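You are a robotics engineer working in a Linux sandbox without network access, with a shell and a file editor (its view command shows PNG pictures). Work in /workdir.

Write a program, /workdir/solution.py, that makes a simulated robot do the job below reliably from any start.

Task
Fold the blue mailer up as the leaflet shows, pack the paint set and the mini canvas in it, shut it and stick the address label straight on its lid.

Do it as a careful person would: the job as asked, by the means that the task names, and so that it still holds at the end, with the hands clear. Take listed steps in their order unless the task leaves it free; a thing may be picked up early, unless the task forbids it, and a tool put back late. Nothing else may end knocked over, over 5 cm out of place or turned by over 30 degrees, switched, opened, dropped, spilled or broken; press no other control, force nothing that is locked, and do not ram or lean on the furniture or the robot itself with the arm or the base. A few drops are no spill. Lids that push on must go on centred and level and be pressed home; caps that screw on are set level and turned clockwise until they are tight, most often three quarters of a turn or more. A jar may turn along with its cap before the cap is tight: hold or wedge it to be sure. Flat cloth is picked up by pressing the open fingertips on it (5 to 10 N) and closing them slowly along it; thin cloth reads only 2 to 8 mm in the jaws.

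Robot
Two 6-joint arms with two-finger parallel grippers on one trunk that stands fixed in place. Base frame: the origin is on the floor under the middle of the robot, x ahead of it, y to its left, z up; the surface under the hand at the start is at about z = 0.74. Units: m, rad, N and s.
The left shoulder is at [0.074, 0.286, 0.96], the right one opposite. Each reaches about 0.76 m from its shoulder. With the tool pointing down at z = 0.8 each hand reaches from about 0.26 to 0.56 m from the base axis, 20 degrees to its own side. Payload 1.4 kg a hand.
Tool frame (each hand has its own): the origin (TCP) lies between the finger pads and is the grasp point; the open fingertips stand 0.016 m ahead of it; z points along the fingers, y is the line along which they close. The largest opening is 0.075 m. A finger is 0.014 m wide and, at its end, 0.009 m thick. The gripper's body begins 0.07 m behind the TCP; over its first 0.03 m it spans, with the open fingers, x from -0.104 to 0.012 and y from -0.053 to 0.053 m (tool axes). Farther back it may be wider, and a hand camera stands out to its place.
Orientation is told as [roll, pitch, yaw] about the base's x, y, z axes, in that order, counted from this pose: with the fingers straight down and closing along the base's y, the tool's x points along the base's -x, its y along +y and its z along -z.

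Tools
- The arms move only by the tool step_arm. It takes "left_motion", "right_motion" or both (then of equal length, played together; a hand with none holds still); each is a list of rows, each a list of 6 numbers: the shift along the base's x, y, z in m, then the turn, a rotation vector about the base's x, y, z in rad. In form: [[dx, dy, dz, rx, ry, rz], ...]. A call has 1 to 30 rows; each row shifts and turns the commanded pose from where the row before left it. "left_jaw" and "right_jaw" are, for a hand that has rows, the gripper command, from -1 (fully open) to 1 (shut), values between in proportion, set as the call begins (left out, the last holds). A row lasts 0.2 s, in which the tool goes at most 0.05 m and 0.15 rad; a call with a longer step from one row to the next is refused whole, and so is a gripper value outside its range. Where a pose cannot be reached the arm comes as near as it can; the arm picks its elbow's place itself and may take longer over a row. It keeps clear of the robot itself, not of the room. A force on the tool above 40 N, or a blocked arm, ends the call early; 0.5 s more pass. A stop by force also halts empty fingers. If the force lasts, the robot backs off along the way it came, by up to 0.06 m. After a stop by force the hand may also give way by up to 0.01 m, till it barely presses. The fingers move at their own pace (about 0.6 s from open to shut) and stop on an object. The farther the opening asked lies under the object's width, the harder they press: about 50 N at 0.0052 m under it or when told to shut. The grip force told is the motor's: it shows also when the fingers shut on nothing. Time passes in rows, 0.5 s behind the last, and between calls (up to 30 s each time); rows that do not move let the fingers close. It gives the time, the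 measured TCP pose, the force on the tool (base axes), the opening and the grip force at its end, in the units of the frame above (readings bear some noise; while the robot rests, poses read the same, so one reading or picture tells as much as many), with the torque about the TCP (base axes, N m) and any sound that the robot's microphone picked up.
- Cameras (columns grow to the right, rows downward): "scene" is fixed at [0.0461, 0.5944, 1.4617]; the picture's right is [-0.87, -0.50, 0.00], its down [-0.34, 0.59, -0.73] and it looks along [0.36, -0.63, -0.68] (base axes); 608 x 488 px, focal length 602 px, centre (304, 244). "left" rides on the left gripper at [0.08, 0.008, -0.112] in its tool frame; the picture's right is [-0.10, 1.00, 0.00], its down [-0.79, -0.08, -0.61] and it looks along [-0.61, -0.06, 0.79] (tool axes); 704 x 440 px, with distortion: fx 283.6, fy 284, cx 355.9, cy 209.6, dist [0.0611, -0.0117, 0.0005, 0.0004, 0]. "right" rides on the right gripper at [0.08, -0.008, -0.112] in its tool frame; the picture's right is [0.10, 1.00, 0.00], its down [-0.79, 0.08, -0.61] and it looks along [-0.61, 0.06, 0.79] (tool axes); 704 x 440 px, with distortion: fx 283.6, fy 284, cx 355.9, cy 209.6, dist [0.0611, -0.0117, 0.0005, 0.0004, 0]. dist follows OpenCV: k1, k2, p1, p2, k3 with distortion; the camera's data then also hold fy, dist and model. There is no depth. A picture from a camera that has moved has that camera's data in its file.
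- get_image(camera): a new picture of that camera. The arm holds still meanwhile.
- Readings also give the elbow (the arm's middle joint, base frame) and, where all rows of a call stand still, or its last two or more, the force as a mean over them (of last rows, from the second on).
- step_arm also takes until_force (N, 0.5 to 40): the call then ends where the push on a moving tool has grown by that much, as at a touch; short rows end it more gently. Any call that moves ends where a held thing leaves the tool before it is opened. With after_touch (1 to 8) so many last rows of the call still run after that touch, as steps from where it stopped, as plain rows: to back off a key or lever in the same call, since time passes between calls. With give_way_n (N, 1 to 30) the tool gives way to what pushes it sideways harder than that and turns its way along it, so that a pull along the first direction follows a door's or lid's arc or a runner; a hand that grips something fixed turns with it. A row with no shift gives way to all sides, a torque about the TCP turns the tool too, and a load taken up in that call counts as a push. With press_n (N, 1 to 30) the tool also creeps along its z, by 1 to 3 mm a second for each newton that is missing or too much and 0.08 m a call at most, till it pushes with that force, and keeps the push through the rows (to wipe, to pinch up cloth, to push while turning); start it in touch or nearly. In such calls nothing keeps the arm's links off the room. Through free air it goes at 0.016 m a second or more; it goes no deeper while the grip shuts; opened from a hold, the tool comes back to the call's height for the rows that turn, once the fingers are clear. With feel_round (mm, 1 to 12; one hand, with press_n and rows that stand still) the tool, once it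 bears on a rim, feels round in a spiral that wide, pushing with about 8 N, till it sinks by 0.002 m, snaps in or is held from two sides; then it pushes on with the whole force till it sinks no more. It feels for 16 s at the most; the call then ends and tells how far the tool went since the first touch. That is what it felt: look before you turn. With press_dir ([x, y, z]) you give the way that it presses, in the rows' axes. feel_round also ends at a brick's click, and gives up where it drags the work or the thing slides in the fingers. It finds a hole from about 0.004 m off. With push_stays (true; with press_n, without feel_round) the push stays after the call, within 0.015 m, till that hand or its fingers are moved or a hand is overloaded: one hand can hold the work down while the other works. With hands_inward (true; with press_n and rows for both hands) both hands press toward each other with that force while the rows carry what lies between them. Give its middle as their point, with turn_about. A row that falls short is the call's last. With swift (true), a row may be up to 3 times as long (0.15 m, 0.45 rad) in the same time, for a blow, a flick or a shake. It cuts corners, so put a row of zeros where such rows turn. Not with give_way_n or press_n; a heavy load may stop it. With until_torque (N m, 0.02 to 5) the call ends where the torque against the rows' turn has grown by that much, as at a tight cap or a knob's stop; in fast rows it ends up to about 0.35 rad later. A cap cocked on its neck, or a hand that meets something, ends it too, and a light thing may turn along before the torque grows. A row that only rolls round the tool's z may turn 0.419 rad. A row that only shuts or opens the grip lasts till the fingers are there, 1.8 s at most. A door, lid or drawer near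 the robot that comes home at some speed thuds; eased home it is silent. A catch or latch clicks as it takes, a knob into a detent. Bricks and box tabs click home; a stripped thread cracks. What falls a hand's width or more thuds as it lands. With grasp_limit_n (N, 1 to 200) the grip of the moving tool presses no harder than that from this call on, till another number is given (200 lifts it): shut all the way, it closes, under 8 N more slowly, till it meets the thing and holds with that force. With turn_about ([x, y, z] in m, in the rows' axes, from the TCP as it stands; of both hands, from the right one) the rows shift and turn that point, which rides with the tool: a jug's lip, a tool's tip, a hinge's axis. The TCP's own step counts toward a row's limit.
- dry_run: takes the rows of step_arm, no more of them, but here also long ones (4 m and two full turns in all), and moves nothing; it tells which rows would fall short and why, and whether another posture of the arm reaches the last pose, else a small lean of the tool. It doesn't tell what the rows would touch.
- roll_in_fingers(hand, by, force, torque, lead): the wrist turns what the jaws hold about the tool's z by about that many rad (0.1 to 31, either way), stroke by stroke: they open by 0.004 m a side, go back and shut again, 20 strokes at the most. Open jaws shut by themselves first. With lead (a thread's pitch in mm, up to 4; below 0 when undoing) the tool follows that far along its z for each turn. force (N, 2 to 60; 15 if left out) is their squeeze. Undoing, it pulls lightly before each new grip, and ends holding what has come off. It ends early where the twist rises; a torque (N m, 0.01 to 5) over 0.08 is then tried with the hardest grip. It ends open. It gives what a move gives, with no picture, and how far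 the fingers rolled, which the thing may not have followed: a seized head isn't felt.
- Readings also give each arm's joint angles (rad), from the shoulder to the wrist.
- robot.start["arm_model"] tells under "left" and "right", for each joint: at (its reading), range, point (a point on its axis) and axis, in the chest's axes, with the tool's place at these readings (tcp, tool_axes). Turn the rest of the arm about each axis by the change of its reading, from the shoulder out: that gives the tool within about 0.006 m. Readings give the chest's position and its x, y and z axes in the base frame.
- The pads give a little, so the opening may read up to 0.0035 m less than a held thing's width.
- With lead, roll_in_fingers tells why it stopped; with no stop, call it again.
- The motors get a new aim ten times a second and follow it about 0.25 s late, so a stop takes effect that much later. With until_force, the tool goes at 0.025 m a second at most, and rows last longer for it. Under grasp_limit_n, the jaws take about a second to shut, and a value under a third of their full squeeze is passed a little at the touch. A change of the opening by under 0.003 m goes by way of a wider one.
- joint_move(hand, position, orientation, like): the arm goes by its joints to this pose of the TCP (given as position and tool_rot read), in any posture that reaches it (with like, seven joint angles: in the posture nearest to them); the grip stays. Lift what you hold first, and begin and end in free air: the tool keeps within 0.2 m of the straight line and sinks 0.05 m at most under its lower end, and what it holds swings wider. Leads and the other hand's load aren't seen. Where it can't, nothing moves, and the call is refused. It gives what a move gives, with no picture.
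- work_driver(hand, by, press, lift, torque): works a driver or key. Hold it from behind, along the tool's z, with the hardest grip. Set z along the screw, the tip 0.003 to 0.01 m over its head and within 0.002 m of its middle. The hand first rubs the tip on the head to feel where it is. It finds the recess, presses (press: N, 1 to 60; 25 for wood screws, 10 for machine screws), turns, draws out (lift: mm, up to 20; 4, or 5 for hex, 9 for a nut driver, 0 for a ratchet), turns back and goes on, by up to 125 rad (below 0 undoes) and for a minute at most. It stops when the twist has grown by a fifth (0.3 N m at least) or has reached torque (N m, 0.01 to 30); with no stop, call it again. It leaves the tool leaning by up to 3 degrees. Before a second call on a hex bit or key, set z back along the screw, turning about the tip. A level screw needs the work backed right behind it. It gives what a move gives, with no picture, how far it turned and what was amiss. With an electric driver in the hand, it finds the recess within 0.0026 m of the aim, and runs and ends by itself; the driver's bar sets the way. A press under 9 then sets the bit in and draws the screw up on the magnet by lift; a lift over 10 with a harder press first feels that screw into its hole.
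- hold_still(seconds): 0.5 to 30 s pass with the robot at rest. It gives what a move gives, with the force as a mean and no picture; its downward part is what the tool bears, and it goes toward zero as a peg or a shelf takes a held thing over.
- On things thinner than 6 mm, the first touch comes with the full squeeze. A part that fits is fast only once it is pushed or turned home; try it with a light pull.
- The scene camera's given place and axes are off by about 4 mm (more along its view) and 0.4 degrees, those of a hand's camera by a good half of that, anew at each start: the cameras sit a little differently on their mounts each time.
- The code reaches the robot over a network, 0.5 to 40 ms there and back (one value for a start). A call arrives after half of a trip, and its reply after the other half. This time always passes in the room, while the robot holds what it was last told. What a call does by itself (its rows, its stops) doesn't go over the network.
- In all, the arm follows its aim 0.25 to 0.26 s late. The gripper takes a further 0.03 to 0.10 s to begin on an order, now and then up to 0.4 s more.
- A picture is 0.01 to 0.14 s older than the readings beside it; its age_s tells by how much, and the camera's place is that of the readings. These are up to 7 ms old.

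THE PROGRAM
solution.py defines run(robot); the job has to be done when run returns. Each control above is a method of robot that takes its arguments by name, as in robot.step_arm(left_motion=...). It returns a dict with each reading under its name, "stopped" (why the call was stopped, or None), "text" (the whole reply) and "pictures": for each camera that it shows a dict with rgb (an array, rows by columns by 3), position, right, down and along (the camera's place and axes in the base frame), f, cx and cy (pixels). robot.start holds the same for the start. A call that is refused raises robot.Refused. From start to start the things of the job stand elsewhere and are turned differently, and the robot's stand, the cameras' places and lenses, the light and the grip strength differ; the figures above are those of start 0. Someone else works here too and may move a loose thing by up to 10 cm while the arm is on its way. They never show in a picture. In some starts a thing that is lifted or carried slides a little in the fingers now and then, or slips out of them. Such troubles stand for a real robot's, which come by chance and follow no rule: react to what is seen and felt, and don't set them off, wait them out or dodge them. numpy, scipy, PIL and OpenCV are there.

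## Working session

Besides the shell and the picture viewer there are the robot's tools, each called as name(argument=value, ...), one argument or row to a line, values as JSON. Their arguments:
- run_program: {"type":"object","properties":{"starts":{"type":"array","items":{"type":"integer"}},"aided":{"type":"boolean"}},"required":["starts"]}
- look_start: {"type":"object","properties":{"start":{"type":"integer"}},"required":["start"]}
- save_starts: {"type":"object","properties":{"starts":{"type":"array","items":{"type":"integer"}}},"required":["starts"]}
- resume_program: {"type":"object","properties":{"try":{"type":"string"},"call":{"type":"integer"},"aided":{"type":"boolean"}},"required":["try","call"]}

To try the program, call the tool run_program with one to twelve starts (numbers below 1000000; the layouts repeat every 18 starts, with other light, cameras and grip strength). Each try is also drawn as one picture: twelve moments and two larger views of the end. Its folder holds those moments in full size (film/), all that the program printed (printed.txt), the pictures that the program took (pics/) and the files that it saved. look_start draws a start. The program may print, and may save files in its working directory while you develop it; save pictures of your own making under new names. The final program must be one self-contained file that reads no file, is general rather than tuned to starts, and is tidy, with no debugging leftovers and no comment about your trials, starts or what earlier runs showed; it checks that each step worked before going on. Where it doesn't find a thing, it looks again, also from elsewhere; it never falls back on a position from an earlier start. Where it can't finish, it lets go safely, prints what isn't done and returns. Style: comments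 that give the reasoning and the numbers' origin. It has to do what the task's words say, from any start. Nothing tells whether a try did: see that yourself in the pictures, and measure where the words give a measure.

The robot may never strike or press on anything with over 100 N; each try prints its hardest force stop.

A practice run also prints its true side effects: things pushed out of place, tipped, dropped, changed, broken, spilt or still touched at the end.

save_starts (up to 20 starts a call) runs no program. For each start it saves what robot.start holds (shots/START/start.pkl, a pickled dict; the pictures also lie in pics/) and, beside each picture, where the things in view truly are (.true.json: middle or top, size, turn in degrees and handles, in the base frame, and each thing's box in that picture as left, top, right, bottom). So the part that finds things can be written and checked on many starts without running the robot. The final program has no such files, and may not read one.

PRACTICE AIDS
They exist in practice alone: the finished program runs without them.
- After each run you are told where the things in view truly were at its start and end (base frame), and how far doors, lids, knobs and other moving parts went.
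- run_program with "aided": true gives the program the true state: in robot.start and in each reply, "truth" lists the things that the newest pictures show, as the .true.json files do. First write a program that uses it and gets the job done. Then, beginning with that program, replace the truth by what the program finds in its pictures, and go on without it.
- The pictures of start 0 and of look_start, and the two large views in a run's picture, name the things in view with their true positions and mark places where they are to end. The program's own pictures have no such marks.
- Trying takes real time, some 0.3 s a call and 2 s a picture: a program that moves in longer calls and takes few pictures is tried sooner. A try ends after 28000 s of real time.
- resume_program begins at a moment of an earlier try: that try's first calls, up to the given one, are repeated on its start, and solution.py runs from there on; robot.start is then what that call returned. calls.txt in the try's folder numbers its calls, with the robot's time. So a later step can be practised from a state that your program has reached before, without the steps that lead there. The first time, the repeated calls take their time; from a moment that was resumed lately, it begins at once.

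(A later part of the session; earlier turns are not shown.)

```bash
cd /workdir; cat src/pack.py; cat src/things.py
```

```text
TUCK_GOAL = (128, 116)[int(('0' + __import__('os').getcwd())[-1] in '13579')]


class BendTuck(Step):
    """Pinches the tuck flap again and bends it forward, while it keeps the lid down."""
    name = "bend the tuck flap"
    BEND = [(-75, 75), (-92, 110), (-92, TUCK_GOAL)]   # lid, tuck flap
    LET_GO = (-66, 82)

    def done(self, m, tries):
        return m.angles["tuck"] > 54

    def states(self, m):
        return [m, m.folded({"lid": self.BEND[0][0], "tuck": 40}), m.folded({"lid": self.BEND[-1][0], "tuck": 90})]

    def duties(self, m):
        slants = [(0, 0)] + list(itertools.product(range(180, 361, 30), (10, 20)))
        return [floor_holds(m, [m], [("floor", u, -22) for u in (-35, 0, 35)], slants, (0, 180)) + rim_holds(m, [m], (-35,))]

    def pinching(self, m, lid, tuck, u, flip, tilt):
        return m.folded({"lid": lid, "tuck": tuck}).grasping("tuck", u, 217, flip, tilt)

    def ways(self, m):
        ways = []
        for how in itertools.product((-25, 25), (1, -1), (0, -15, 15)):
            # The jaws come over the flap nearly upright, and turn it that far as they shut.
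            keys = [(m.angles["lid"], max(m.angles["tuck"], 75 - m.slope("lid")))] + self.BEND + [self.LET_GO]
            poses = [self.pinching(m, *key, *how) for key in keys]
            gap = min(m.folded({"lid": lid}).gap(placed(T, upper(SHUT_HAND, 0.01)), ["tuck"]) for T, (lid, _) in zip(poses, keys))
            if gap > 0.004:
                poses = [poses[0] @ pose([0, 0, -0.06])] + poses + [poses[-1] @ pose([0, 0, -0.06])]
                ways.append(Way(poses, AJAR_HAND, how, max(0, 0.01 - gap) + 1e-4 * abs(how[2])))
        return ways

    def run(self, bench, arm, way, holder, hold):
        rig, m, poses = bench.rig, bench.mailer, list(bench.mailer.T @ way.poses)
        bench.press(holder, hold, 18)
        bench.travel(arm, poses[0], 0.07)
        rig.move({arm: poses[1]}, speed=0.1)
        rig.play({arm: [arm.aim] * 6}, {arm: 0}, grasp_limit_n=200)
        if not 0.001 < arm.opening < 0.007:
            raise Trouble("the jaws missed the tuck flap")
        lid, tuck = self.BEND[-1]
        bent, twist = m.folded({"lid": lid}), crease_moment(0.147, tuck - 15)
        last = arm.loaded(poses[-3], 1.5 * twist / 0.095 * bent.way("lid", 0, 0, -1), bent.at("lid", way.how[0], 203),
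                          twist * m.T[:3, 0])
        rig.move({arm: poses[2:-3] + [last]}, speed=0.08)
        rig.wait(10)
        debug_look(bench, arm, "tuck")
        rig.move({arm: poses[-2]}, speed=0.08)
        rig.grip({arm: 0.03})
        rig.move({arm: poses[-1]}, speed=0.15)
        bench.let_go(holder)
        bench.look(arm)


class Pack(Step):
    """Lays a thing lengthwise into the middle of the box, on what is there already."""

    def __init__(self, bench, thing, level):
        self.bench, self.thing, self.name = bench, thing, f"pack the {thing.name}"
        self.place = pose([0, 0.001, CARD + level])

    def done(self, m, tries):
        return self.thing.packed

    def ways(self, m):
        ways = []
        for (arm, tilt), (gap, _) in self.bench.grasps_on(self.thing).items():
            for flip in (1, -1):
                G = self.place @ self.thing.grasp(flip, tilt)
                poses = np.array([shifted(G, 0.075 * EZ), shifted(G, 0.03 * EZ), G])
                shape = hand_shape(2 * self.thing.half[1] + 0.008)
                inside = m.gap(placed(poses, upper(shape, 0.01))).min()
                if inside > -0.001:   # the box gives way to a finger that grazes it
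                    ways.append(Way(poses, shape, (flip, tilt), max(0, GOOD - gap) / 2 + 1e-4 * abs(tilt), only=arm))
        return ways

    def run(self, bench, arm, way, *_):
        bench.carry(self.thing, arm, *way.how, bench.mailer.T @ self.place, 0.075)
        bench.look(arm)


class Shut(Step):
    """One finger brings the lid over; with the other it pinches the tuck flap in and takes it past the front wall."""
    name = "shut the lid"
    ON_LID, ON_FLAP = 32, 29   # mm from the flap's crease
    # The lid's slope, the wrist's lean backward, and the finger's distance from the flap's crease. It stays near that
    # crease until the flap points below the other finger, or lid and flap would jam between the two.
    OVER = np.array([(20, 22, 26), (60, 22, 24), (90, 22, 17), (110, 18, 16), (125, 13, 19), (134, 10, 25), (136, 10, ON_LID)])
    # The lid's slope and the flap's angle. From 106 degrees on, the flap's edge passes inside the front wall.
    TUCK = [(137, 98), (138, 118), (148, 118), (158, 116)]

    def __init__(self, afterwards):
        self.afterwards = afterwards

    def done(self, m, tries):
        return m.slope("lid") > 170

    def closing(self, m, slope, tuck=None):
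        return m.folded({"back": 90, "lid": slope - 90, "tuck": m.angles["tuck"] if tuck is None else tuck})

    def states(self, m):
        return [m] + [self.closing(m, slope) for slope in (90, 135)] + [self.closing(m, 180, 90)]

    def sequel(self, m):
        # The shut box has nothing left to slide it by.
        return self.afterwards, self.closing(m, 180, 90).folded({("wing", side): 90 for side in (1, -1)})

    def duties(self, m):
        return [rim_holds(m, self.states(m), (-25, 0, 25))]

    def pushing(self, m, u, flip, tilt, slope, lean, reach, width=0.075):
        """The hand's pose with the rear finger on the lid."""
        m = self.closing(m, slope)
        tip, back = m.at("lid", u, 203 - reach, 0), m.T[:3, :3] @ rot(-math.radians(lean) * EX) @ EY
        # While the lid hangs back, it is its free end that the finger touches.
        tip = tip + max(0, (m.at("lid", u, 204.5, 0) - tip) @ back) * back
        return tool(tip - back * width / 2, -rot(math.radians(tilt) * back) @ cross(m.T[:3, 0], back), flip * back)

    def pinching(self, m, u, flip, tilt, slope, tuck):
        """The hand's pose and opening with the other finger on the flap as well."""
        bent = self.closing(m, slope, tuck)
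        chord = (bent.at("lid", u, 203 - self.ON_LID, 0) - bent.at("tuck", u, 203 + self.ON_FLAP, 0)) @ m.T[:3, :3]
        width = np.linalg.norm(chord)
        return self.pushing(m, u, flip, tilt, slope, math.degrees(math.atan2(-chord[2], chord[1])), self.ON_LID, width), width

    def over(self, m):
        first = min(m.slope("lid") - 8, 122)
        return [(first, *(np.interp(first, self.OVER[:, 0], column) for column in self.OVER.T[1:]))] + [
            key for key in self.OVER if key[0] > first + 5]

    def ways(self, m):
        ways = []
        for how in itertools.product((-25, 0, 25), (1, -1), (0, -15, 15)):
            poses = [self.pushing(m, *how, *key) for key in self.over(m)]
            poses += [self.pinching(m, *how, *key)[0] for key in self.TUCK[1::2]] + [self.pushing(m, *how, 180, 0, self.ON_LID)]
            ways.append(Way([poses[0] @ pose([0, 0, -0.07])] + poses + [shifted(poses[-1], 0.05 * EZ)], OPEN_HAND, how,
                            1e-4 * abs(how[2]) + 4e-5 * abs(how[0])))
        return ways

    def run(self, bench, arm, way, holder, hold):
        rig, m, how = bench.rig, bench.mailer, way.how

        def aim(T, slope, reach=self.ON_LID, down=False, more=0):
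            """With the push that the lid's crease asks for."""
            lid = self.closing(m, slope)
            normal = lid.way("lid", 0, 0, 1)
            push = crease_moment(0.157, max(13, slope - 90)) / (0.095 - reach / 1000) * (slope > m.slope("lid"))
            push = (push + more) * (EZ / normal[2] if down else normal)
            return arm.loaded(T, push, lid.at("lid", how[0], 203 - reach, 0))

        bench.press(holder, hold, 18)
        bench.travel(arm, m.T @ way.poses[0], 0.075)
        rig.move({arm: [aim(self.pushing(m, *how, *key), key[0], key[2]) for key in self.over(m)]}, speed=0.08)
        debug_lid(bench, arm, "over")
        T = self.pushing(m, *how, *self.OVER[-1])
        rig.insist(arm, T)
        debug_lid(bench, arm, "insist")
        # Lid and flap push the soft arm about in ways that are hard to foresee, so each aim takes over the last one's lead.
        for slope, tuck in [(136, None)] + self.TUCK:
            lead, (T, width) = (arm.aim - T)[:3, 3], self.pinching(m, *how, slope, tuck)
            rig.move({arm: shifted(T, lead)}, speed=0.06, jaws={arm: width}, again=1, grasp_limit_n=40)
            rig.insist(arm, T)
            debug_lid(bench, arm, "tuck", slope, tuck, round(width * 1000), (tip_of(arm.now()) - tip_of(T)) @ m.T[:3, :3] * 1000)
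        for slope, opening in ((161, width + 0.012), (165, 0.075)):
            T = self.pushing(m, *how, slope, -8, self.ON_LID, opening)
            rig.move({arm: aim(T, slope, down=True)}, speed=0.06, jaws={arm: opening})
            debug_lid(bench, arm, "open")
        home = self.pushing(m, *how, 181, 0, self.ON_LID)
        for more in (4, 10):
            rig.move({arm: aim(home, 181, more=more)}, speed=0.05)
            debug_lid(bench, arm, "home", more)
        # Held shut for a while, the lid's crease gives up a part of its spring.
        rig.wait(15)
        rig.move({arm: [home, m.T @ way.poses[-1]]}, speed=0.1)
        debug_lid(bench, arm, "free")
        bench.let_go(holder)
        bench.mailer = self.sequel(m)[1]
        bench.look(arm)


class StickLabel(Step):
    """Peels the label off its feeder by its free end and lays it on the lid, where the other hand pins it."""
    name = "stick the label on"
    SPOT = np.array([0.018, 0.0015, HEIGHT / 1000])   # as the leaflet draws it
    PINCH, EDGE = -0.024, -0.014   # along the label: the fingertips, and the feeder's edge, where it bends
    # While it is laid, the fingertips' height and how far they fall back, so that the far end stays where it lands.
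    LAY = [(0.075, -0.018), (0.05, -0.018), (0.034, -0.016), (0.02, -0.008), (0.009, -0.002), (0.003, 0)]

    def __init__(self, bench, turn):
        self.bench, self.label, self.place = bench, bench.label, pose(self.SPOT, rot(math.radians(turn) * EZ))

    def done(self, m, tries):
        return self.label.packed

    def pinching(self, aside, bend, flip):
        """In the label's frame: the hand comes from one side by some degrees and bends the end up by some more."""
        R = rot(-math.radians(bend) * EX)
        return tool(self.EDGE * EY + R @ ((self.PINCH - self.EDGE) * EY), R @ rot(math.radians(aside) * EZ) @ EY, flip * R @ EZ)

    def picks(self):
        """For each arm and angle of the hand on the label: the clearance and the grasp."""
        bench, found = self.bench, {}
        bench.note_things(without=self.label)
        for arm, aside, flip, bend in itertools.product(bench.arms, (0, 20, -20, 40, -40), (1, -1), (30, 40, 50, 60)):
            G = shifted(self.label.T, self.label.height * EZ) @ self.pinching(aside, bend, flip)
            way = Way([G @ pose([0, 0, -0.03]), G, shifted(G, 0.08 * EZ)], AJAR_HAND, None)
            gap = min(way.clearance(arm, np.eye(4)[None], bench.room, True)[0], 2 * GOOD) - 5e-5 * bend
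            feeder = box_distance(placed(G, upper(AJAR_HAND, 0.02))[:, :3], *self.label.box()).min()
            if feeder > 0.008 and gap > found.get((arm, aside, flip), (0.002,))[0]:
                found[arm, aside, flip] = (gap, G)
        bench.note_things()
        return found

    def duties(self, m):
        spot = apply(self.place, 0.012 * EY)
        slants = [(0, 0)] + list(itertools.product(math.degrees(yaw_of(self.place)) + np.arange(0, 181, 45), (15, 30)))
        keys = list(itertools.product([None], slants, range(0, 360, 45)))
        return [clear_holds(m, [m], keys, [standing_on(spot, m.leaning(*slant, facing)) for _, slant, facing in keys], 0.05)]

    def ways(self, m):
        ways = []
        for ((arm, aside, flip), (gap, _)), bend in itertools.product(self.picks().items(), (35, 50)):
            G = self.pinching(aside, bend, flip)
            poses = [self.place @ shifted(G, (up + 0.005 * (bend < 40)) * EZ - back * EY) for up, back in self.LAY]
            away = shifted(poses[-1], -0.035 * self.place[:3, 1] + 0.004 * EZ)
            if m.gap(placed(poses[-1], upper(SHUT_HAND, 0.025))) > 0.002:
                ways.append(Way(poses + [away, shifted(away, 0.05 * EZ)], SHUT_HAND, (aside, flip, bend),
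                                max(0, GOOD - gap) / 2 + 5e-5 * abs(aside), only=arm, shared=[slice(-3, None)]))
        return ways

    def run(self, bench, arm, way, holder, hold):
        rig, label, poses = bench.rig, self.label, list(bench.mailer.T @ way.poses)
        bench.park(holder)
        G = self.picks()[(arm, *way.how[:2])][1]
        bench.note_things(without=label)
        bench.travel(arm, shifted(G @ pose([0, 0, -0.03]), 0.03 * EZ), 0.036)
        G = bench.confirm(label, arm) @ G
        rig.move({arm: [G @ pose([0, 0, -0.03]), G]}, speed=0.05)
        rig.play({arm: [arm.aim] * 6}, {arm: 0}, grasp_limit_n=20)
        out = -label.T[:3, 1]
        rig.move({arm: [shifted(G, way * out + up * EZ) for way, up in ((0.005, 0.015), (-0.005, 0.04), (-0.01, 0.08))]},
                 speed=0.04)
        arm.load = np.array([[0, 0, 0.035, 0.01], [0, 0, 0.06, 0.015]])
        bench.travel(arm, poses[0])
        arm.load = arm.load[:0]
        label_note(bench, arm, 'above')
        rig.move({arm: poses[1:-2]}, speed=0.04)
        label_note(bench, arm, 'laid')
        bench.press(holder, hold, 9, first=False)
        label_note(bench, arm, 'pinned')
        rig.move({arm: shifted(arm.aim, 0.003 * EZ)}, jaws={arm: 0.008})
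        rig.move({arm: poses[-2]}, speed=0.02)
        label_note(bench, arm, 'back')
        rig.move({arm: poses[-1]}, speed=0.1)
        bench.let_go(holder)
        label_note(bench, arm, 'free')
        label.packed = True
        bench.look(holder)


class SmoothLabel(Step):
    """Dabs the label down all over."""
    name = "press the label down"

    def done(self, m, tries):
        return tries > 0

    def ways(self, m):
        return [Way([with_tip(StickLabel.SPOT + [0, v, up], m.leaning(0, 0, facing))
                     for v, up in ((0, 0.05), (-0.03, 0), (0.03, 0))], OPEN_HAND, facing) for facing in (90, 270)]

    def run(self, bench, arm, way, *_):
        rig, (above, first, last) = bench.rig, bench.mailer.T @ way.poses
        bench.travel(arm, above, 0.034)
        for width, shares in ((0.034, np.linspace(0.05, 0.95, 5)), (0.01, np.linspace(0.95, 0.05, 5))):
            dabs = [between(first, last, share) for share in shares]
            rig.move({arm: [P for T in dabs for P in (shifted(T, 0.008 * EZ), shifted(T, -0.002 * EZ),
                                                      *[arm.loaded(T, -6 * EZ)] * 3, shifted(T, 0.008 * EZ))]},
                     speed=0.05, jaws={arm: width})
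        rig.move({arm: above}, speed=0.15)
        label_note(bench, arm, 'smooth')
        bench.look(arm)


class Thing:
    """A loose thing, known by the colour and the size (m) of its top."""

    def __init__(self, name, colour, length, width, height):
        self.name, self.colour, self.height = name, colour, height
        self.half = np.array([length, width, height]) / 2
        self.outline = np.array(box_corners(-1, 1, -1, 1)) * self.half[:2]
        self.T = None   # on the table under its middle
        self.packed = self.moved_aside = False

    def box(self):
        return shifted(self.T, self.height / 2 * EZ), self.half

    def grasp(self, flip, tilt):
        """The tool pose across its width, in its own frame; the fingertips stay 4 mm above what it lies on."""
        axes = rot((flip < 0) * np.pi * EZ) @ DOWN @ rot(math.radians(tilt) * EY)
        return with_tip([0, 0, 0.004 + 0.006 * abs(math.sin(math.radians(tilt)))], axes)

    def layers(self):
        """Outlines on its top, each with what its colours count for it."""
        return [(self.outline, {self.colour: 1, "wood": -1, "card": -0.5})]

    def silhouette(self, camera):
        return 1 - camera.shows("wood") - camera.shows("card") - camera.hidden

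    def find(self, cameras, within=None):
        """Looks for it all over the table, or within some distance of where it was. Gives how well it fits (0 to 1)."""
        cell, corner, shape = 0.004, np.array([0.1, -0.66]), (170, 290)
        if within:
            corner, shape = self.T[:2, 3] - within - 0.1, (round(2 * (within + 0.1) / cell),) * 2
        layers = []
        for outline, colours in self.layers():
            votes = (sum(weight * camera.shows(colour) for colour, weight in colours.items()) for camera in cameras)
            layers.append((outline, mosaic(cameras, votes, cell, corner, shape, TABLE + self.height)))
        T, quality = match_outlines(layers, cell, corner, 3, 6)
        if quality > 0.35:
            self.T = self.refined(cameras, T)
        return quality

    def refined(self, cameras, T):
        """The pose near T at which its rim best fits its silhouette in the nearest pictures."""
        rim, normals = edge_points(self.outline, 0.003)
        views = []
        for camera in sorted(cameras, key=lambda c: np.linalg.norm(c.T[:3, 3] - T[:3, 3])):
            # Where a side is turned to the camera, its lower edge is the rim.
            facing = dot(apply(inv(T), camera.T[:3, 3]) - rim, normals) > 0
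            points = rim + (self.height - 2 * self.half[2] * facing)[:, None] * EZ
            pixels = camera.project(apply(T, points + np.array([-0.008, 0.008])[:, None, None] * normals))
            seen = (camera.inside(pixels) & (sample(camera.hidden, pixels) == 0)).all(0)
            if seen.mean() > 0.6 and len(views) < 6:
                views.append((camera, cv2.GaussianBlur(self.silhouette(camera), (0, 0), 1), points[seen], normals[seen]))

        def moved(x):
            return T @ pose([x[0], x[1], 0], rot(x[2] / self.half[0] * EZ))

        def misfit(x, depths):
            return sum((np.sign(depths) @ sample(image, camera.project(apply(moved(x), points + depths[:, None, None] * out)))).sum()
                       for camera, image, points, out in views)

        x = np.zeros(3)
        for reach in (0.006, 0.002):
            x = optimize.minimize(misfit, x, (np.linspace(-reach, reach, 6),), "Nelder-Mead", options={
                "initial_simplex": x + reach * np.eye(4, 3), "xatol": 1e-4, "fatol": 1.0}).x
        return moved(x)


class Label(Thing):
    """The label, which sticks out over the front edge of its dark feeder; its y runs toward the feeder."""
    BEHIND, FEEDER = 0.0475, np.array([0.06, 0.059, 0.0375])   # the feeder's middle from the label's; its half sizes

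    def __init__(self):
        super().__init__("label", "white", 0.054, 0.07, 0)
        self.height = 2 * self.FEEDER[2]

    def box(self):
        return self.T @ pose([0, self.BEHIND, self.height / 2]), self.FEEDER

    def layers(self):
        x, y, _ = self.FEEDER
        top = box_corners(-x, x, self.BEHIND - y, self.BEHIND + y)
        notch = self.outline[[0, 3, 2, 1]].clip([-1, self.BEHIND - y], 1)
        return [(self.outline, {"white": 1, "dark": -1, "wood": -1, "card": -1}),
                (np.vstack([top[:1], notch, top[1:]]), {"dark": 1, "white": -1, "wood": -1, "card": -1})]

    def silhouette(self, camera):
        return camera.shows("white")


def loose_things():
    return Thing("paint set", "orange", 0.11, 0.038, 0.018), Thing("canvas", "white", 0.076, 0.051, 0.017), Label()
```

```bash
cd /workdir; cat src/blank.py src/survey.py; cat lk.py; cat src/dev.py
```

```text
CARD = 0.003
# The right half of the blank's outline (mm): x along the floor, y towards the lid.
HALF_OUTLINE = np.array([
    (0, -98), (7, -101), (10, -108.2), (85, -108.2), (88, -105.6), (105.6, -104.4), (131, -89.8), (131, -55),
    (128, -52), (131, -50.3), (149.4, -50.3), (149.4, -46), (154, -46), (212, -43), (212, -9), (215, -7),
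    (215, 7), (212, 9), (212, 43), (154, 46), (149.4, 46), (149.4, 50.3), (131, 50.3), (128, 52), (131, 55),
    (131, 89.8), (105.6, 104.4), (88, 105.6), (85, 108.2), (79, 109.5), (90, 113.2), (103, 121.2), (116, 134.3),
    (128, 150), (128, 177.4), (79.8, 195.4), (79.4, 202.5), (73.6, 203), (73.7, 235), (71, 243), (66.3, 249.3),
    (59.6, 253.5), (52, 255.3), (0, 255.3)]) / 1000
OUTLINE = np.vstack([HALF_OUTLINE, (HALF_OUTLINE * [-1, 1])[-2:0:-1]])


def box_corners(u0, u1, v0, v1):
    return [(u0, v0), (u1, v0), (u1, v1), (u0, v1)]


def edge_points(polygon, step=0.004, shortest=0.012):
    """Points along a counter-clockwise polygon, clear of its corners, and their outward normals."""
    points, normals = [], []
    for a, b in zip(polygon, np.roll(polygon, -1, 0)):
        length = np.linalg.norm(b - a)
        if length >= shortest:
            t = (b - a) / length
            for s in np.linspace(0.003, length - 0.003, int((length - 0.006) / step) + 1):
                points.append([*(a + t * s), 0])
                normals.append([t[1], -t[0], 0])
    return np.array(points), np.array(normals)


RIM, RIM_NORMALS = edge_points(OUTLINE)


def match_rim(camera, T, blank, reach):
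    """Where the flat blank's rim shows against the table, up to reach pixels from where it is expected.

    Gives the rim's points (blank frame), the pixels found and the direction in which each was sought.
    """
    normals = RIM_NORMALS @ blank[:3, :3].T
    # Where the cut face is turned to the camera, its lower edge borders on the table.
    facing = ((T[:3, 3] - apply(blank, RIM)) * normals).sum(1) > 0
    local = RIM + np.where(facing, 0, CARD)[:, None] * EZ
    points = apply(blank, local)
    p = camera.project(points, T)
    t = camera.project(points + 0.001 * np.cross(EZ, normals), T) - p
    n = np.c_[t[:, 1], -t[:, 0]]
    n /= np.linalg.norm(n, axis=1)[:, None] + 1e-9
    n *= np.sign(((camera.project(points + 0.001 * normals, T) - p) * n).sum(1))[:, None]
    s = np.arange(-reach - 4, reach + 4.01, 0.5)
    pixels = p[:, None] + s[None, :, None] * n[:, None]
    blue, chroma = sample(camera.blue, pixels), sample(camera.chroma, pixels)
    good = (blue[:, :-16] > 0.22) & (blue[:, 16:] < -0.03) & camera.inside(pixels[:, 8:-8], 4)
    drop = (chroma[:, 6:-10] - chroma[:, 10:-6]) * good
    best = np.argmax(drop * (1 - 0.3 * np.abs(s[8:-8]) / reach), 1)
    ok = good[np.arange(len(best)), best]
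    window = best[:, None] + np.arange(2, 15)
    weight = np.maximum(-np.diff(np.take_along_axis(chroma, window, 1)), 0) ** 2
    offset = (weight * (s[window][:, :-1] + 0.25)).sum(1) / (weight.sum(1) + 1e-6)
    return local[ok], (p + offset[:, None] * n)[ok], n[ok]


def card_evidence(camera):
    """+1 where the picture shows blue card, -1 where it shows the table, else 0."""
    return camera.shows("card") - camera.shows("wood")


def table_map(camera, image, cell, corner, shape, z=TABLE):
    """An image as seen from straight above; rows run along x, columns along y."""
    points = np.dstack([*(np.indices(shape) * cell + np.reshape(corner, (2, 1, 1))), np.full(shape, z)])
    pixels = camera.project(points)
    seen = camera.inside(pixels) & ((points - camera.T[:3, 3]) @ camera.T[:3, 2] > 0.05)
    return (sample(image, pixels).T * seen.T).T


def mosaic(cameras, images, cell, corner, shape, z):
    """The mean of some images as seen from above; near and steep views count most."""
    points = np.dstack([*(np.indices(shape) * cell + np.reshape(corner, (2, 1, 1))), np.full(shape, z)])
    total, weights = 0, 1e-9
    for camera, image in zip(cameras, images):
        sharpness = (camera.T[2, 3] - z) * camera.f[0] ** 2 / np.linalg.norm(points - camera.T[:3, 3], axis=-1) ** 3
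        total = total + np.abs(sharpness) * table_map(camera, image, cell, corner, shape, z)
        weights = weights + np.abs(sharpness) * table_map(camera, np.float32(1 - camera.hidden), cell, corner, shape, z)
    return total / weights


def match_outlines(layers, cell, corner, band, turn):
    """The place on the table where some outlines best fit their maps of evidence, and how well (0 to 1)."""
    half = math.ceil(max(np.linalg.norm(outline, axis=1).max() for outline, _ in layers) / cell) + band
    best = (0.0, None)
    for yaw in np.radians(np.arange(0, 360, turn)):
        score = 0
        for outline, evidence in layers:
            inside = np.zeros((2 * half + 1,) * 2, np.uint8)
            corners = (outline @ rot(yaw * EZ)[:2, :2].T / cell + half)[:, ::-1]
            cv2.fillPoly(inside, [np.round(corners * 16).astype(np.int32)], 1, shift=4)
            # Evidence inside the outline counts for it, evidence in a band round it against it.
            around = cv2.dilate(inside, np.ones((2 * band + 1,) * 2)) - inside
            template = (inside / inside.sum() - around / around.sum()) / 2 / len(layers)
            score = score + cv2.filter2D(np.float32(evidence), -1, template, borderType=cv2.BORDER_CONSTANT)
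        at = np.unravel_index(score.argmax(), score.shape)
        if score[at] > best[0]:
            best = (score[at], on_table(*(corner + np.array(at) * cell), yaw))
    return best[1], best[0]


def find_blank(cameras):
    """The flat blank's pose to within a centimetre or two, and how well it fits."""
    cell, corner = 0.006, np.array([-0.1, -0.6])
    evidence = sum(table_map(c, card_evidence(c), cell, corner, (160, 200)) for c in cameras)
    return match_outlines([(OUTLINE, np.clip(evidence, -1, 1))], cell, corner, 4, 3)


GRID = np.array([(x, y, 0) for x in np.arange(-0.24, 0.24, 0.01) for y in np.arange(-0.14, 0.29, 0.01)])
GRID_SIGN = np.array([cv2.pointPolygonTest(OUTLINE.astype(np.float32), (x, y), False) for x, y, _ in GRID])


def locate_camera(camera, blank, doubt):
    """The camera's pose against the flat blank, with its covariance; None if too little of the rim shows.

    The pose that the camera comes with may be off by doubt (rad).
    """
    evidence = cv2.GaussianBlur(card_evidence(camera), (0, 0), 2)
    points = apply(blank, GRID)

    def overlap(T):
        pixels = camera.project(points, T)
        return (sample(evidence, pixels) * camera.inside(pixels)) @ GRID_SIGN

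    T = camera.T
    for span in (doubt, doubt / 3):
        turns = itertools.product(np.linspace(-span, span, 7), np.linspace(-span, span, 7), (-span / 2, 0, span / 2))
        T = max((T @ pose(axes=rot(turn)) for turn in turns), key=overlap)
    for reach in (14, 9, 5, 3, 2):
        local, pixels, normals = match_rim(camera, T, blank, reach)
        if len(local) < 60:
            return None
        # The seventh unknown is how far blur makes the card seem to spread (pixels).
        x, errors, information = least_squares(
            lambda x: np.r_[((camera.project(apply(blank, local), nudged(T, x[:6])) - pixels) * normals).sum(1) + x[6],
                            8 * (x[6] + 0.55)], np.zeros(7), 1e-6, reach / 5, 2)
        T = nudged(T, x[:6])
    if np.median(np.abs(errors)) > 0.6:
        return None
    # The rim's errors go together along each edge, so a pixel each; the rest is the joints' play.
    return inv(blank) @ T, np.linalg.inv(information)[:6, :6] + np.diag([0.0003] * 3 + [0.001] * 3) ** 2


def parked(arm):
    """Out of the cameras' way, above everything that stands on the table."""
    return pose([0.25, arm.side * 0.42, 0.98], DOWN)


def attitude(arm, yaw=0, outward=0, back=0):
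    """Tool axes: turned inward by yaw, the wrist then leaning to its own side and to the robot (degrees)."""
    lean = np.radians([-arm.side * outward, -back, 0])
    return rot(lean) @ rot(np.radians(-arm.side * yaw) * EZ) @ DOWN


# The attitudes span those in which the hands later work; every other one is taken from higher up.
SURVEY_ATTITUDES = [(0, 0, 0), (0, 25, -15), (0, 45, 0), (-45, 35, 0), (-70, 15, 10), (-45, 0, 0), (0, -20, 10),
                    (0, 0, 35), (45, 30, 25), (85, 0, 30), (90, 35, 0), (90, 0, 0), (45, 15, -20), (40, 0, 0)]


def survey_pose(arm, lens, blank, axes, clearance):
    """The pose in this attitude from which the hand's camera sees most of the blank's rim."""
    height = TABLE + clearance - (OPEN_HAND[:, :3] @ axes.T)[:, 2].min()
    rim = apply(blank, RIM[::4])
    # The leaflet stands just behind the blank.
    farthest = max(0.50, rim[:, 0].max())
    options = []
    for x, y in itertools.product(np.arange(0.22, 0.47, 0.03), np.arange(-0.08, 0.27, 0.03)):
        T = pose([x, arm.side * y, height], axes)
        shape = placed(T, OPEN_HAND)
        if shape[:, 0].max() < farthest and trunk_gap(shape) > 0.04:
            pixels = lens.project(rim, T @ arm.mount)
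            # The gripper hides the picture's lower half; a view from nearer the middle is sharper.
            seen = lens.inside(pixels, 15) & (pixels[:, 1] < 250)
            options.append((-seen.mean() + 0.5 * np.linalg.norm(T[:2, 3] - rim[:, :2].mean(0)), x, y, T))
    for *_, T in sorted(options)[:25]:
        if arm.kin.margin(arm.kin.posture(T)) > 0.08:
            return T
    return None


def fit_calibration(rig, sightings, blank):
    """Both arms' calibrations and the blank's pose, from camera poses that were seen against the blank."""
    arms = list(rig.arms.values())
    size = len(Arm.SPREAD)
    weights = {id(c): c.arm.weight(c.q) for c, _, _ in sightings if c.arm}
    whiten = [np.linalg.inv(np.linalg.cholesky(covariance)) for _, _, covariance in sightings]

    def unpack(z):
        fixes = {arm: Arm.USUAL + Arm.SPREAD * z[3 + k * size:3 + (k + 1) * size] for k, arm in enumerate(arms)}
        return on_table(*(np.r_[blank[:2, 3], yaw_of(blank)] + 0.05 * z[:3])), fixes

    def errors(z):
        place, fixes = unpack(z)
        out = [z]
        for (camera, seen, _), W in zip(sightings, whiten):
            arm, T = camera.arm, camera.given
            if arm:
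                T = arm.correction(camera.q, fixes[arm], weights[id(camera)]) @ camera.reading @ arm.lens(fixes[arm])
            d = inv(place @ seen) @ T
            out.append(W @ np.r_[d[:3, 3], cv2.Rodrigues(d[:3, :3])[0].ravel()])
        return np.concatenate(out)

    z, left_over, _ = least_squares(errors, np.zeros(3 + 2 * size), 1e-3, 4.0, 3)
    place, fixes = unpack(z)
    for arm in arms:
        command = arm.solve(arm.aim)[0]
        arm.fix = fixes[arm]
        arm.aim = arm.correction(arm.q) @ command
    return place, left_over[len(z):].reshape(-1, 6)


def calibrate(bench):
    """Finds the flat blank and uses it as the target on which both arms are calibrated. Gives it and all the views."""
    rig, arms = bench.rig, bench.arms
    start = [Camera(p) for p in rig.robot.start["pictures"].values()]
    bench.park()
    views = [rig.look(name) for name in ("scene",) + HANDS]
    blank, quality = find_blank(start + views)
    if quality < 0.5:
        raise Trouble("the flat mailer isn't to be seen")
    for arm in arms:
        lens = Camera(rig.robot.start["pictures"][arm.hand])
        # The first two views are of the things on the arm's own side.
        poses = [pose([0.36, arm.side * 0.33, 0.96], attitude(arm, -40)), pose([0.36, arm.side * 0.2, 0.96], attitude(arm, 40))]
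        # 0.1 m clears the label feeder, the tallest thing near the blank.
        poses += [survey_pose(arm, lens, blank, attitude(arm, *angles), 0.15 - 0.05 * (k % 4 > 0))
                  for k, angles in enumerate(SURVEY_ATTITUDES)]
        for T in poses:
            if T is not None:
                with contextlib.suppress(Trouble):
                    bench.travel(arm, T)
                    views.append(rig.look(arm.hand))
        bench.park(arm)
    sightings = []
    for camera in views:
        found = locate_camera(camera, blank, 0.12 if camera.arm else 0.02)
        if found:
            # How far the scene camera's given pose may be off.
            given = np.diag([0.004, 0.004, 0.008, 0.007, 0.007, 0.007]) ** 2 * (camera.arm is None)
            sightings.append((camera, found[0], found[1] + given))
    blank, errors = fit_calibration(rig, sightings, blank)
    for camera in views[1:]:
        camera.T = camera.arm.correction(camera.q) @ camera.reading @ camera.arm.lens()
    for camera, seen, _ in sightings:
        camera.T = blank @ seen
    debug('calibration', len(sightings), len(views), np.sqrt((errors ** 2).mean(0)))
    return blank, views
exec(open('rp.py').read())
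class Looks:
    def __init__(s,run):
        s.run=run; s.R=Replay(run); K=pickle.load(open(f'/workdir/runs/{run}/looks.pkl','rb')); s.head=K[0]; s.K=K[1:]
        s.R.L=[(n,None,{k:v for k,v in r.items() if k in('pictures','truth')}) for n,k,r in s.R.L]
    def cams(s,i):
        out=[]
        for n,c,T,h in s.K[i]['cams']:
            cam=Camera(s.R.reply(n)['pictures'][c]); cam.T=T; cam.hidden=np.unpackbits(h,count=cam.hidden.size).reshape(cam.hidden.shape); cam.arm=None if c=='scene' else c; out.append(cam)
        return out
def draw(cam,m,col=(255,255,0),im=None):
    im=cam.rgb.copy() if im is None else im
    for name in PANELS:
        P=apply(m.frame(name),along_outline(PANELS[name][3],0.01))
        if ((P-cam.T[:3,3])@cam.T[:3,2]).min()>0.02: cv2.polylines(im,[(cam.project(P)*16).astype(np.int32)],True,col,1,cv2.LINE_AA,4)
    return im


import pickle,base64,builtins,traceback
np.set_printoptions(precision=2,suppress=True,linewidth=200)
_out=open('out.txt','w')
def print(*a): builtins.print(*a,file=_out,flush=True)
class Rec:
    """development only: records all replies"""
    def __init__(s, robot):
        s.r=robot; s.start=robot.start; s.Refused=robot.Refused; s.log=[('start',{},robot.start)]; s.n=N0; s.truth={}; s.marks={}; s.last={}
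        s.see(robot.start)
    def see(s,r):
        for t in r.get('truth',[]): s.truth[t['name']]=dict(t,n=s.n)
    def __getattr__(s,name):
        f=getattr(s.r,name)
        def g(**k):
            s.n+=1; r=f(**k); s.see(r)
            rr=dict(r,n=s.n)
            if 'pictures' in rr:
                rr['pictures']={c:dict(p,rgb=s.keep(p['rgb'])) for c,p in rr['pictures'].items()}
            s.log.append((name,k,rr)); return r
        return g
    def keep(s,rgb):
        name=f'p{s.n}.png'; cv2.imwrite(name,np.asarray(rgb),[cv2.IMWRITE_PNG_COMPRESSION,1]); return name
    def angles(s):
        return ' '.join(f"{''.join(w[0] for w in n[12:].split())}={t['now']:.0f}" for n,t in sorted(s.truth.items()) if 'now' in t and t['n']==s.n and abs(t['now']-s.last.get(n,0))>1.5 and not s.last.update({n:t['now']}))
    def save(s): pickle.dump(s.log,open('log.pkl','wb')); pickle.dump(LOOKS,open('looks.pkl','wb'))
def mark(rig,name,**extra):
    r=rig.robot; d={h:{k:v for k,v in a.__dict__.items() if k!='kin'} for h,a in rig.arms.items()}
    r.marks[name]=dict(n=r.n,arms=d,kin={h:a.kin.__dict__ for h,a in rig.arms.items()},extra=extra,scene=rig.scene)
    r.marks[name]=pickle.loads(pickle.dumps(r.marks[name]))
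    pickle.dump(r.marks,open('marks.pkl','wb')); print('== mark',name,r.n)
def restore(robot):
    rig=Rig.__new__(Rig); rig.robot=robot; rig.arms={}; rig.reply=robot.start; rig.clicks=0; rig.scene=STATE['scene']
    for h in HANDS:
        a=Arm.__new__(Arm); a.__dict__.update(STATE['arms'][h]); a.kin=Kinematics.__new__(Kinematics); k=a.kin; k.__dict__.update(STATE['kin'][h]); rig.arms[h]=a
        k.zero,_,o=k.layout(k.tool); k.sense=np.sign([k.axes[0,2],1,1,1,k.axes[4]@o,k.axes[5]@k.tool[:3,2]])
        a.load=np.zeros((0,4)); a.usual_weight=a.weight(a.kin.posture(pose([0.38,0.1*a.side,0.78],DOWN)))[1]
    rig.left,rig.right=rig.arms['left'],rig.arms['right']
    rig.take(robot.start)
    for a in rig.arms.values():
        if np.linalg.norm(a.reading[:3,3]-a.command[:3,3])>0.004: print('anchor',a.hand,(a.reading[:3,3]-a.command[:3,3])*1000); rig.anchor(a)
    return rig,STATE['extra']
def run(robot):
    rec=Rec(robot)
    try: main(rec)
    except Exception: print(traceback.format_exc()); builtins.print('EXC')
    finally: rec.save()
```

```bash
cd /workdir; cat src/arm.py; sed -n 1,75p src/kin.py; cat rp.py; ls runs | tail -25; cat src/hand.py | sed -n 1,92p
```

```text
class Trouble(Exception):
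    """A step that didn't work."""


class Arm:
    """One arm: its readings, its command, and the calibration that turns readings into true poses."""
    # Calibration: joint offsets, sag per N m of weight, shift and tilt of the shoulder, camera mount.
    SPREAD = np.r_[np.radians([2, 2, 2, 3, 2, 2]), np.radians([0.001, 0.06, 0.1, 0.25, 0.25, 0.5]),
                   0.015, 0.008, 0.008, np.radians([0.3, 0.7]), [0.002] * 3, np.radians([0.25] * 3)]
    USUAL = np.r_[np.zeros(6), np.radians([0, 0.02, 0.03, 0.45, 0.4, 0.5]), np.zeros(11)]
    STIFFNESS = np.array([150, 250, 120, 20, 10, 12.0])   # N m a radian, from pressing on the table

    def __init__(self, start, hand):
        self.hand = hand
        self.side = 1 if hand == "left" else -1
        self.kin = Kinematics(start, hand)
        self.fix = self.USUAL.copy()
        self.command = read_pose(start, hand)
        self.read(start)
        self.mount = inv(self.reading) @ Camera(start["pictures"][hand]).T
        self.aim = self.now()
        self.load = np.zeros((0, 4))   # balls round what the hand carries, in tool axes
        self.retreat = None            # while it holds the mailer down: the way back
        self.usual_weight = self.weight(self.kin.posture(pose([0.38, 0.1 * self.side, 0.78], DOWN)))[1]

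    def read(self, reply):
        self.reading = read_pose(reply, self.hand)
        self.q = np.array(reply[self.hand + "_joint angles"])[Kinematics.JOINTS]
        self.opening = reply[self.hand + "_opening"]
        self.squeeze = reply[self.hand + "_gripper_force"]
        self.force = np.array(reply.get(self.hand + "_mean force", reply[self.hand + "_ft_force"]))

    def weight(self, q):
        """The tool's pose by the readings and the torque of the arm's own weight at each joint."""
        T, p, a = self.kin.forward(q)
        # Rough masses: their scale is absorbed by the fitted sag.
        masses = np.array([0, 1.4, 1.0, 0.45, 0.4, 0.7])
        centres = np.array([p[0], (p[1] + p[2]) / 2, (p[2] + p[3]) / 2, p[4], p[5], apply(T, [-0.04, 0, -0.09])])
        beyond = np.cumsum(masses[::-1])[::-1]
        moment = np.cumsum((masses[:, None] * centres)[::-1], 0)[::-1] - beyond[:, None] * p
        return T, 9.81 * (moment[:, 0] * a[:, 1] - moment[:, 1] * a[:, 0])

    def correction(self, q, fix=None, weight=None):
        """The true tool pose is this times the pose that is read at q."""
        fix = self.fix if fix is None else fix
        T, torque = self.weight(q) if weight is None else weight
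        bent = self.kin.forward(q + fix[:6] + fix[6:12] * torque)[0]
        shoulder = self.kin.points[0]
        tilt = rot([fix[15], fix[16], 0])
        return pose(shoulder - tilt @ shoulder + fix[12:15], tilt) @ bent @ inv(T)

    def lens(self, fix=None):
        fix = self.fix if fix is None else fix
        return self.mount @ pose(fix[17:20], rot(fix[20:23]))

    def now(self):
        return self.correction(self.q) @ self.reading

    def solve(self, target):
        """The command and the joint angles that give a true pose."""
        q = self.kin.posture(target)
        q = self.q if np.isnan(q).any() else q
        for _ in range(3):
            command = inv(self.correction(q)) @ target
            found = self.kin.posture(command)
            q = q if np.isnan(found).any() else found
        return command, found

    def loaded(self, T, force, at=None, torque=0):
        """Where to aim so that the hand stands at T while it pushes at a point (its tips) and twists so hard."""
        q = self.solve(T)[1]
        if np.isnan(q).any():
            return T
        free, J = self.kin.jacobian(q)
        wrench = np.r_[force, cross((tip_of(T) if at is None else at) - T[:3, 3], force) + torque]
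        bent = self.kin.forward(q + J.T @ wrench / self.STIFFNESS)[0]
        return pose(T[:3, 3] + bent[:3, 3] - free[:3, 3], bent[:3, :3] @ free[:3, :3].T @ T[:3, :3])

    def reach(self, T):
        """How far true poses are from the joints' ends, at 0.1 m for a radian; the sag is taken as in a usual pose."""
        offset = self.fix[:6] + self.fix[6:12] * self.usual_weight
        return 0.1 * self.kin.margin(self.kin.posture(pose(-self.fix[12:15]) @ T) - offset)

    def room(self, T, hand=SHUT_HAND):
        return np.minimum(self.reach(T), trunk_gap(self.kin.shape(T, hand)))


class Rig:
    """Both arms, moved along lists of true poses."""

    def __init__(self, robot):
        self.robot = robot
        self.arms = {h: Arm(robot.start, h) for h in HANDS}
        self.left, self.right = self.arms["left"], self.arms["right"]
        self.reply, self.clicks = robot.start, 0
        self.scene = Camera(robot.start["pictures"]["scene"]).T

    def take(self, reply):
        self.reply = reply
        self.clicks += "click" in reply["text"]
        for arm in self.arms.values():
            arm.read(reply)
        return reply

    def play(self, paths, jaws=None, again=0, **options):
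        """Each path is a list of true poses, one a row.

        The jolt of jaws that close under load can pass for an overload; the rows are taken up again so many times.
        """
        count = max(len(p) for p in paths.values())
        paths = {arm: list(path) + [path[-1]] * (count - len(path)) for arm, path in paths.items()}
        commands = {arm: [] for arm in paths}
        for arm, path in paths.items():
            for target in path:
                command, found = arm.solve(target)
                if arm.kin.margin(found) < -0.04:
                    raise Trouble(f"the {arm.hand} hand can't reach {np.round(target[:3, 3], 3)}")
                commands[arm].append(command)
        first = 0
        while first < count:
            last = min(first + 24, count)
            ahead = {arm: commands[arm][first:last] for arm in paths}
            # After a stop the first step may be a long one.
            lead = math.ceil(max(rows_between(arm.command, ahead[arm][0], 1) for arm in paths) / 1.05)
            arguments = {arm.hand + "_jaw": jaw(w) for arm, w in (jaws or {}).items()}
            for arm in paths:
                poses = [between(arm.command, ahead[arm][0], k / lead) for k in range(lead)] or [arm.command]
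                poses += ahead[arm]
                arguments[arm.hand + "_motion"] = [
                    np.r_[B[:3, 3] - A[:3, 3], rotvec(B[:3, :3] @ A[:3, :3].T)].tolist() for A, B in zip(poses, poses[1:])]
            try:
                reply = self.take(self.robot.step_arm(**arguments, **options))
            except self.robot.Refused as refusal:
                raise Trouble(str(refusal)) from None
            for arm in paths:
                arm.command, arm.aim = commands[arm][last - 1], paths[arm][last - 1]
            stop = reply["stopped"]
            if stop:
                pushes = self.after_stop(paths)
                if "left the tool" not in stop:
                    debug('  stop', again, stop[:75])
                    again -= 1
                    if again < 0 or max(np.linalg.norm(arm.force) for arm in paths) > 15:
                        raise Trouble(stop)
                if pushes:
                    self.play(pushes)
                last = first + max(0, int(re.search(r"row (\d+)", stop)[1]) - max(lead, 1))
            elif "out of reach" in reply["text"]:
                for arm in paths:
                    self.anchor(arm)
                raise Trouble(next(line for line in reply["text"].splitlines() if "out of reach" in line))
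            first = last

    def move(self, goals, speed=0.2, jaws=None, **options):
        """Straight through each hand's list of poses; both hands keep in step."""
        goals = {a: g if isinstance(g, list) else [g] for a, g in goals.items()}
        paths = {arm: [] for arm in goals}
        last = {arm: arm.aim for arm in goals}
        for k in range(max(len(g) for g in goals.values())):
            ends = {arm: g[min(k, len(g) - 1)] for arm, g in goals.items()}
            count = max(1, math.ceil(max(rows_between(last[arm], ends[arm], speed) for arm in goals)))
            for arm in goals:
                paths[arm] += [between(last[arm], ends[arm], (i + 1) / count) for i in range(count)]
            last = ends
        self.play(paths, jaws, **options)

    def grip(self, widths, **options):
        self.play({arm: [arm.aim] * 3 for arm in widths}, widths, **options)

    def wait(self, seconds):
        parts = math.ceil(seconds / 30)
        for _ in range(parts):
            if self.take(self.robot.hold_still(seconds=seconds / parts))["stopped"] and (pushes := self.after_stop(())):
                self.play(pushes)

    def after_stop(self, moving):
        """A stop drops the commands of both hands. Gives the rows with which a holding hand takes its push up again."""
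        pushes = {arm: [arm.aim] * 2 for arm in self.arms.values() if arm.retreat and arm not in moving}
        for arm in self.arms.values():
            self.anchor(arm)
        return pushes

    def anchor(self, arm):
        """Makes the command known again by sending the arm to where it is."""
        arm.command, arm.aim = arm.reading, arm.now()
        angles = Rotation.from_matrix(arm.command[:3, :3] @ DOWN).as_euler("xyz")
        with contextlib.suppress(self.robot.Refused):
            self.take(self.robot.joint_move(hand=arm.hand, position=arm.command[:3, 3].tolist(),
                                            orientation=angles.tolist(), like=np.insert(arm.q, 2, 0).tolist()))

    def settle(self, arm):
        """In free air the hand follows its command; if it hasn't, the robot has cut the command short unannounced."""
        if np.linalg.norm(arm.reading[:3, 3] - arm.command[:3, 3]) > 0.008:
            debug('settle', (arm.reading - arm.command)[:3, 3] * 1000)
            aim = arm.aim
            self.anchor(arm)
            self.move({arm: aim}, speed=0.1)

    def insist(self, arm, T):
        """Under load the soft joints leave the fingertips short of T, so the aim is moved on by what is missing."""
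        for _ in range(2):
            missing = tip_of(T) - tip_of(arm.now())
            if np.linalg.norm(missing) > 0.002:
                self.move({arm: shifted(arm.aim, np.clip(missing, -0.008, 0.008))}, speed=0.05)

    def look(self, name):
        """A picture with the calibrated pose of its camera."""
        camera = Camera(self.robot.get_image(camera=name)["pictures"][name])
        if name in self.arms:
            arm = self.arms[name]
            camera.arm, camera.q, camera.reading = arm, arm.q, arm.reading
            camera.T = arm.now() @ arm.lens()
        else:
            camera.T = self.scene
        for arm in self.arms.values():
            parts = [placed(arm.now(), part) for part in hand_parts(arm.opening)]
            for part in parts[:3] if arm is camera.arm else parts + [arm.kin.shape(arm.now(), SHUT_HAND)[-6:]]:
                camera.hide(part)
        return camera


def jaw(width):
    return float(np.clip(1 - 2 * width / 0.075, -1, 1))


def rows_between(A, B, speed):
    """Rows from A to B; a row lasts 0.2 s and may hold 0.05 m and 0.15 rad."""
    shift = np.linalg.norm(B[:3, 3] - A[:3, 3])
    turn = np.linalg.norm(rotvec(B[:3, :3] @ A[:3, :3].T))
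    return max(shift / min(0.2 * speed, 0.045), turn / min(0.135, 2 * speed))
import contextlib
import itertools
import math
import re
import time

import cv2
import numpy as np
from scipy import ndimage, optimize, sparse
from scipy.sparse.csgraph import dijkstra
from scipy.spatial import ConvexHull, cKDTree
from scipy.spatial.distance import cdist
from scipy.spatial.transform import Rotation

EX, EY, EZ = np.eye(3)
HANDS = ("left", "right")
TABLE = 0.740
DOWN = np.diag([-1.0, 1.0, -1.0])   # tool axes (columns) at tool_rot = 0


def unit(v):
    v = np.asarray(v, float)
    return v / np.linalg.norm(v)


def cross(a, b):
    """np.cross for one pair, many times faster."""
    return np.array([a[1] * b[2] - a[2] * b[1], a[2] * b[0] - a[0] * b[2], a[0] * b[1] - a[1] * b[0]])


def dot(a, b):
    return (a * b).sum(-1)


def rot(vec):
    """Rotation matrix of a rotation vector."""
    return cv2.Rodrigues(np.asarray(vec, float))[0]


def rotvec(matrix):
    return Rotation.from_matrix(matrix).as_rotvec()


def wrap(angle):
    return (angle + np.pi) % (2 * np.pi) - np.pi


def pose(position=(0, 0, 0), axes=None):
    T = np.eye(4)
    T[:3, 3] = position
    if axes is not None:
        T[:3, :3] = axes
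    return T


def inv(T):
    return pose(-T[:3, :3].T @ T[:3, 3], T[:3, :3].T)


def apply(T, points):
    return np.asarray(points, float) @ T[:3, :3].T + T[:3, 3]


def turn_about(point, axis, angle):
    R = rot(np.asarray(axis, float) * angle)
    return pose(point - R @ point, R)


def between(A, B, s):
    """The pose a share s of the way from A to B."""
    turn = rotvec(B[:3, :3] @ A[:3, :3].T)
    return pose(A[:3, 3] + s * (B[:3, 3] - A[:3, 3]), rot(s * turn) @ A[:3, :3])


def shifted(T, shift):
exec(open('lg.py').read())
import time,os
def debug(*a): pass
class Replay:
    class Refused(Exception): pass
    def __init__(s,run,lazy=True):
        s.run=run; s.L=pickle.load(open(f'/workdir/runs/{run}/log.pkl','rb')); s.start=s.L[0][2]; s.i=0
    def reply(s,i):
        r=dict(s.L[i][2])
        if 'pictures' in r: r['pictures']={c:dict(p,rgb=cv2.imread(f'/workdir/runs/{s.run}/'+p['rgb']) if isinstance(p['rgb'],str) else p['rgb']) for c,p in r['pictures'].items()}
        return r
    def __getattr__(s,name):
        def g(**k):
            s.i+=1; assert s.L[s.i][0]==name,(s.i,name,s.L[s.i][0]); return s.reply(s.i)
        return g
def surveyed(run):
    f=f'/tmp/sv_{run}.pkl'
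    b=Bench(Rig(Replay(run))); blank,views=calibrate(b); return b,blank,views
081_start34
081_start35
082_start34
083_start36
083_start38
083_start39
083_start40
083_start41
083_start42
083_start43
083_start44
083_start46
083_start47
083_start49
083_start52
084_start54
084_start55
084_start56
084_start57
084_start58
084_start59
084_start60
084_start61
084_start62
084_start64


TIP = 0.0135   # from the TCP to where the fingertips touch


def tool(tip, along, across):
    """The tool pose that has its fingertips at tip, points along one direction and closes across another."""
    z = unit(along)
    y = unit(across - z * (np.asarray(across, float) @ z))
    return pose(np.asarray(tip, float) - TIP * z, np.c_[np.cross(y, z), y, z])


def tip_of(T):
    return apply(T, [0, 0, TIP])


def with_tip(tip, axes):
    return pose(np.asarray(tip, float) - TIP * axes[:, 2], axes)


def hand_parts(opening):
    """Balls (x, y, z, radius) that cover each finger, the gripper's body, the wrist and the camera; tool axes."""
    # A finger is a triangle, flat on the tool's +x side and sloping away on the other: x, z and its thickness.
    edge = [(0.005, TIP - 0.002, 0.004), (-0.004, TIP - 0.002, 0.004), (-0.053, -0.039, 0.016),
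            (-0.083, -0.048, 0.02), (-0.083, -0.06, 0.02), (0.005, -0.06, 0.02)]
    rim = np.vstack([np.linspace(a, b, n, endpoint=False)
                     for a, b, n in zip(edge, edge[1:] + edge[:1], (1, 7, 2, 1, 4, 7))])
    rim = np.vstack([rim, [(-0.01, -0.012, 0.009), (-0.012, -0.034, 0.014), (-0.028, -0.034, 0.014)]])
    fingers = [[(x, side * (opening / 2 + 0.002 + out * thick), z, 0.002) for x, z, thick in rim for out in (0, 1)]
               for side in (-1, 1)]
    body = [(*p, 0.007) for p in itertools.product(np.linspace(-0.086, 0, 5), np.linspace(-0.045, 0.045, 6),
                                                   (-0.068, -0.09))]
    wrist = [(-0.046, 0, z, 0.03) for z in (-0.115, -0.14, -0.165)]
    stalk = [(x, 0, -0.128, 0.007) for x in np.arange(-0.01, 0.08, 0.015)]
    return [np.array(part) for part in fingers + [body, wrist, stalk + [(0.088, 0, -0.121, 0.017)]]]


def hand_shape(opening):
    return np.vstack(hand_parts(opening))


SHUT_HAND = hand_shape(0.0)
AJAR_HAND = hand_shape(0.03)
OPEN_HAND = hand_shape(0.075)


def outermost(hand, count):
    """Some of the balls, far apart: enough to keep a hand off large things."""
    picked = [len(hand) - 1]
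    while len(picked) < count:
        picked.append(cdist(hand[:, :3], hand[picked, :3]).min(1).argmax())
    return picked


OUTERMOST = outermost(OPEN_HAND, 40)


def upper(hand, beyond):
    """The hand without its fingertips."""
    return hand[hand[:, 2] < TIP - beyond]


def placed(T, balls):
    """Balls carried to one pose or to many."""
    centres = balls[:, :3] @ np.swapaxes(T[..., :3, :3], -1, -2) + T[..., None, :3, 3]
    return np.concatenate([centres, np.broadcast_to(balls[:, 3:], centres.shape[:-1] + (1,))], -1)


def box_distance(points, T, half):
    """Distance of each point from a box; below 0 inside."""
    d = np.abs(apply(inv(T), points)) - half
    return np.linalg.norm(np.maximum(d, 0), axis=-1) + np.minimum(d.max(-1), 0)


def gap_between(a, b):
    return (cdist(a[:, :3], b[:, :3]) - a[:, 3:] - b[:, 3]).min()


def trunk_distance(points):
    """From the shelf that the arms stand on and from their shoulders, less the margin that the robot keeps."""
    shelf = box_distance(points, pose([0.0, 0.0, 0.826]), np.array([0.166, 0.43, 0.034]))
    x, y, z = np.moveaxis(points, -1, 0)
    return np.minimum(shelf, np.sqrt((x - 0.06) ** 2 + (np.abs(y) - 0.3) ** 2 + (z - np.clip(z, 0.86, 1.0)) ** 2) - 0.07)


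def trunk_gap(balls):
    return (trunk_distance(balls[..., :3]) - balls[..., 3]).min(-1)


# The four long edges of the shut fingers, up to 0.04 m from their tips.
FINGER_EDGES = np.array([(x, side * (0.0072 + 0.19 * d), TIP - d) for d in np.arange(0, 0.04, 0.001)
                         for x in (0.0055, -0.007 - 0.9 * max(0, d - 0.002)) for side in (-1, 1)])
```

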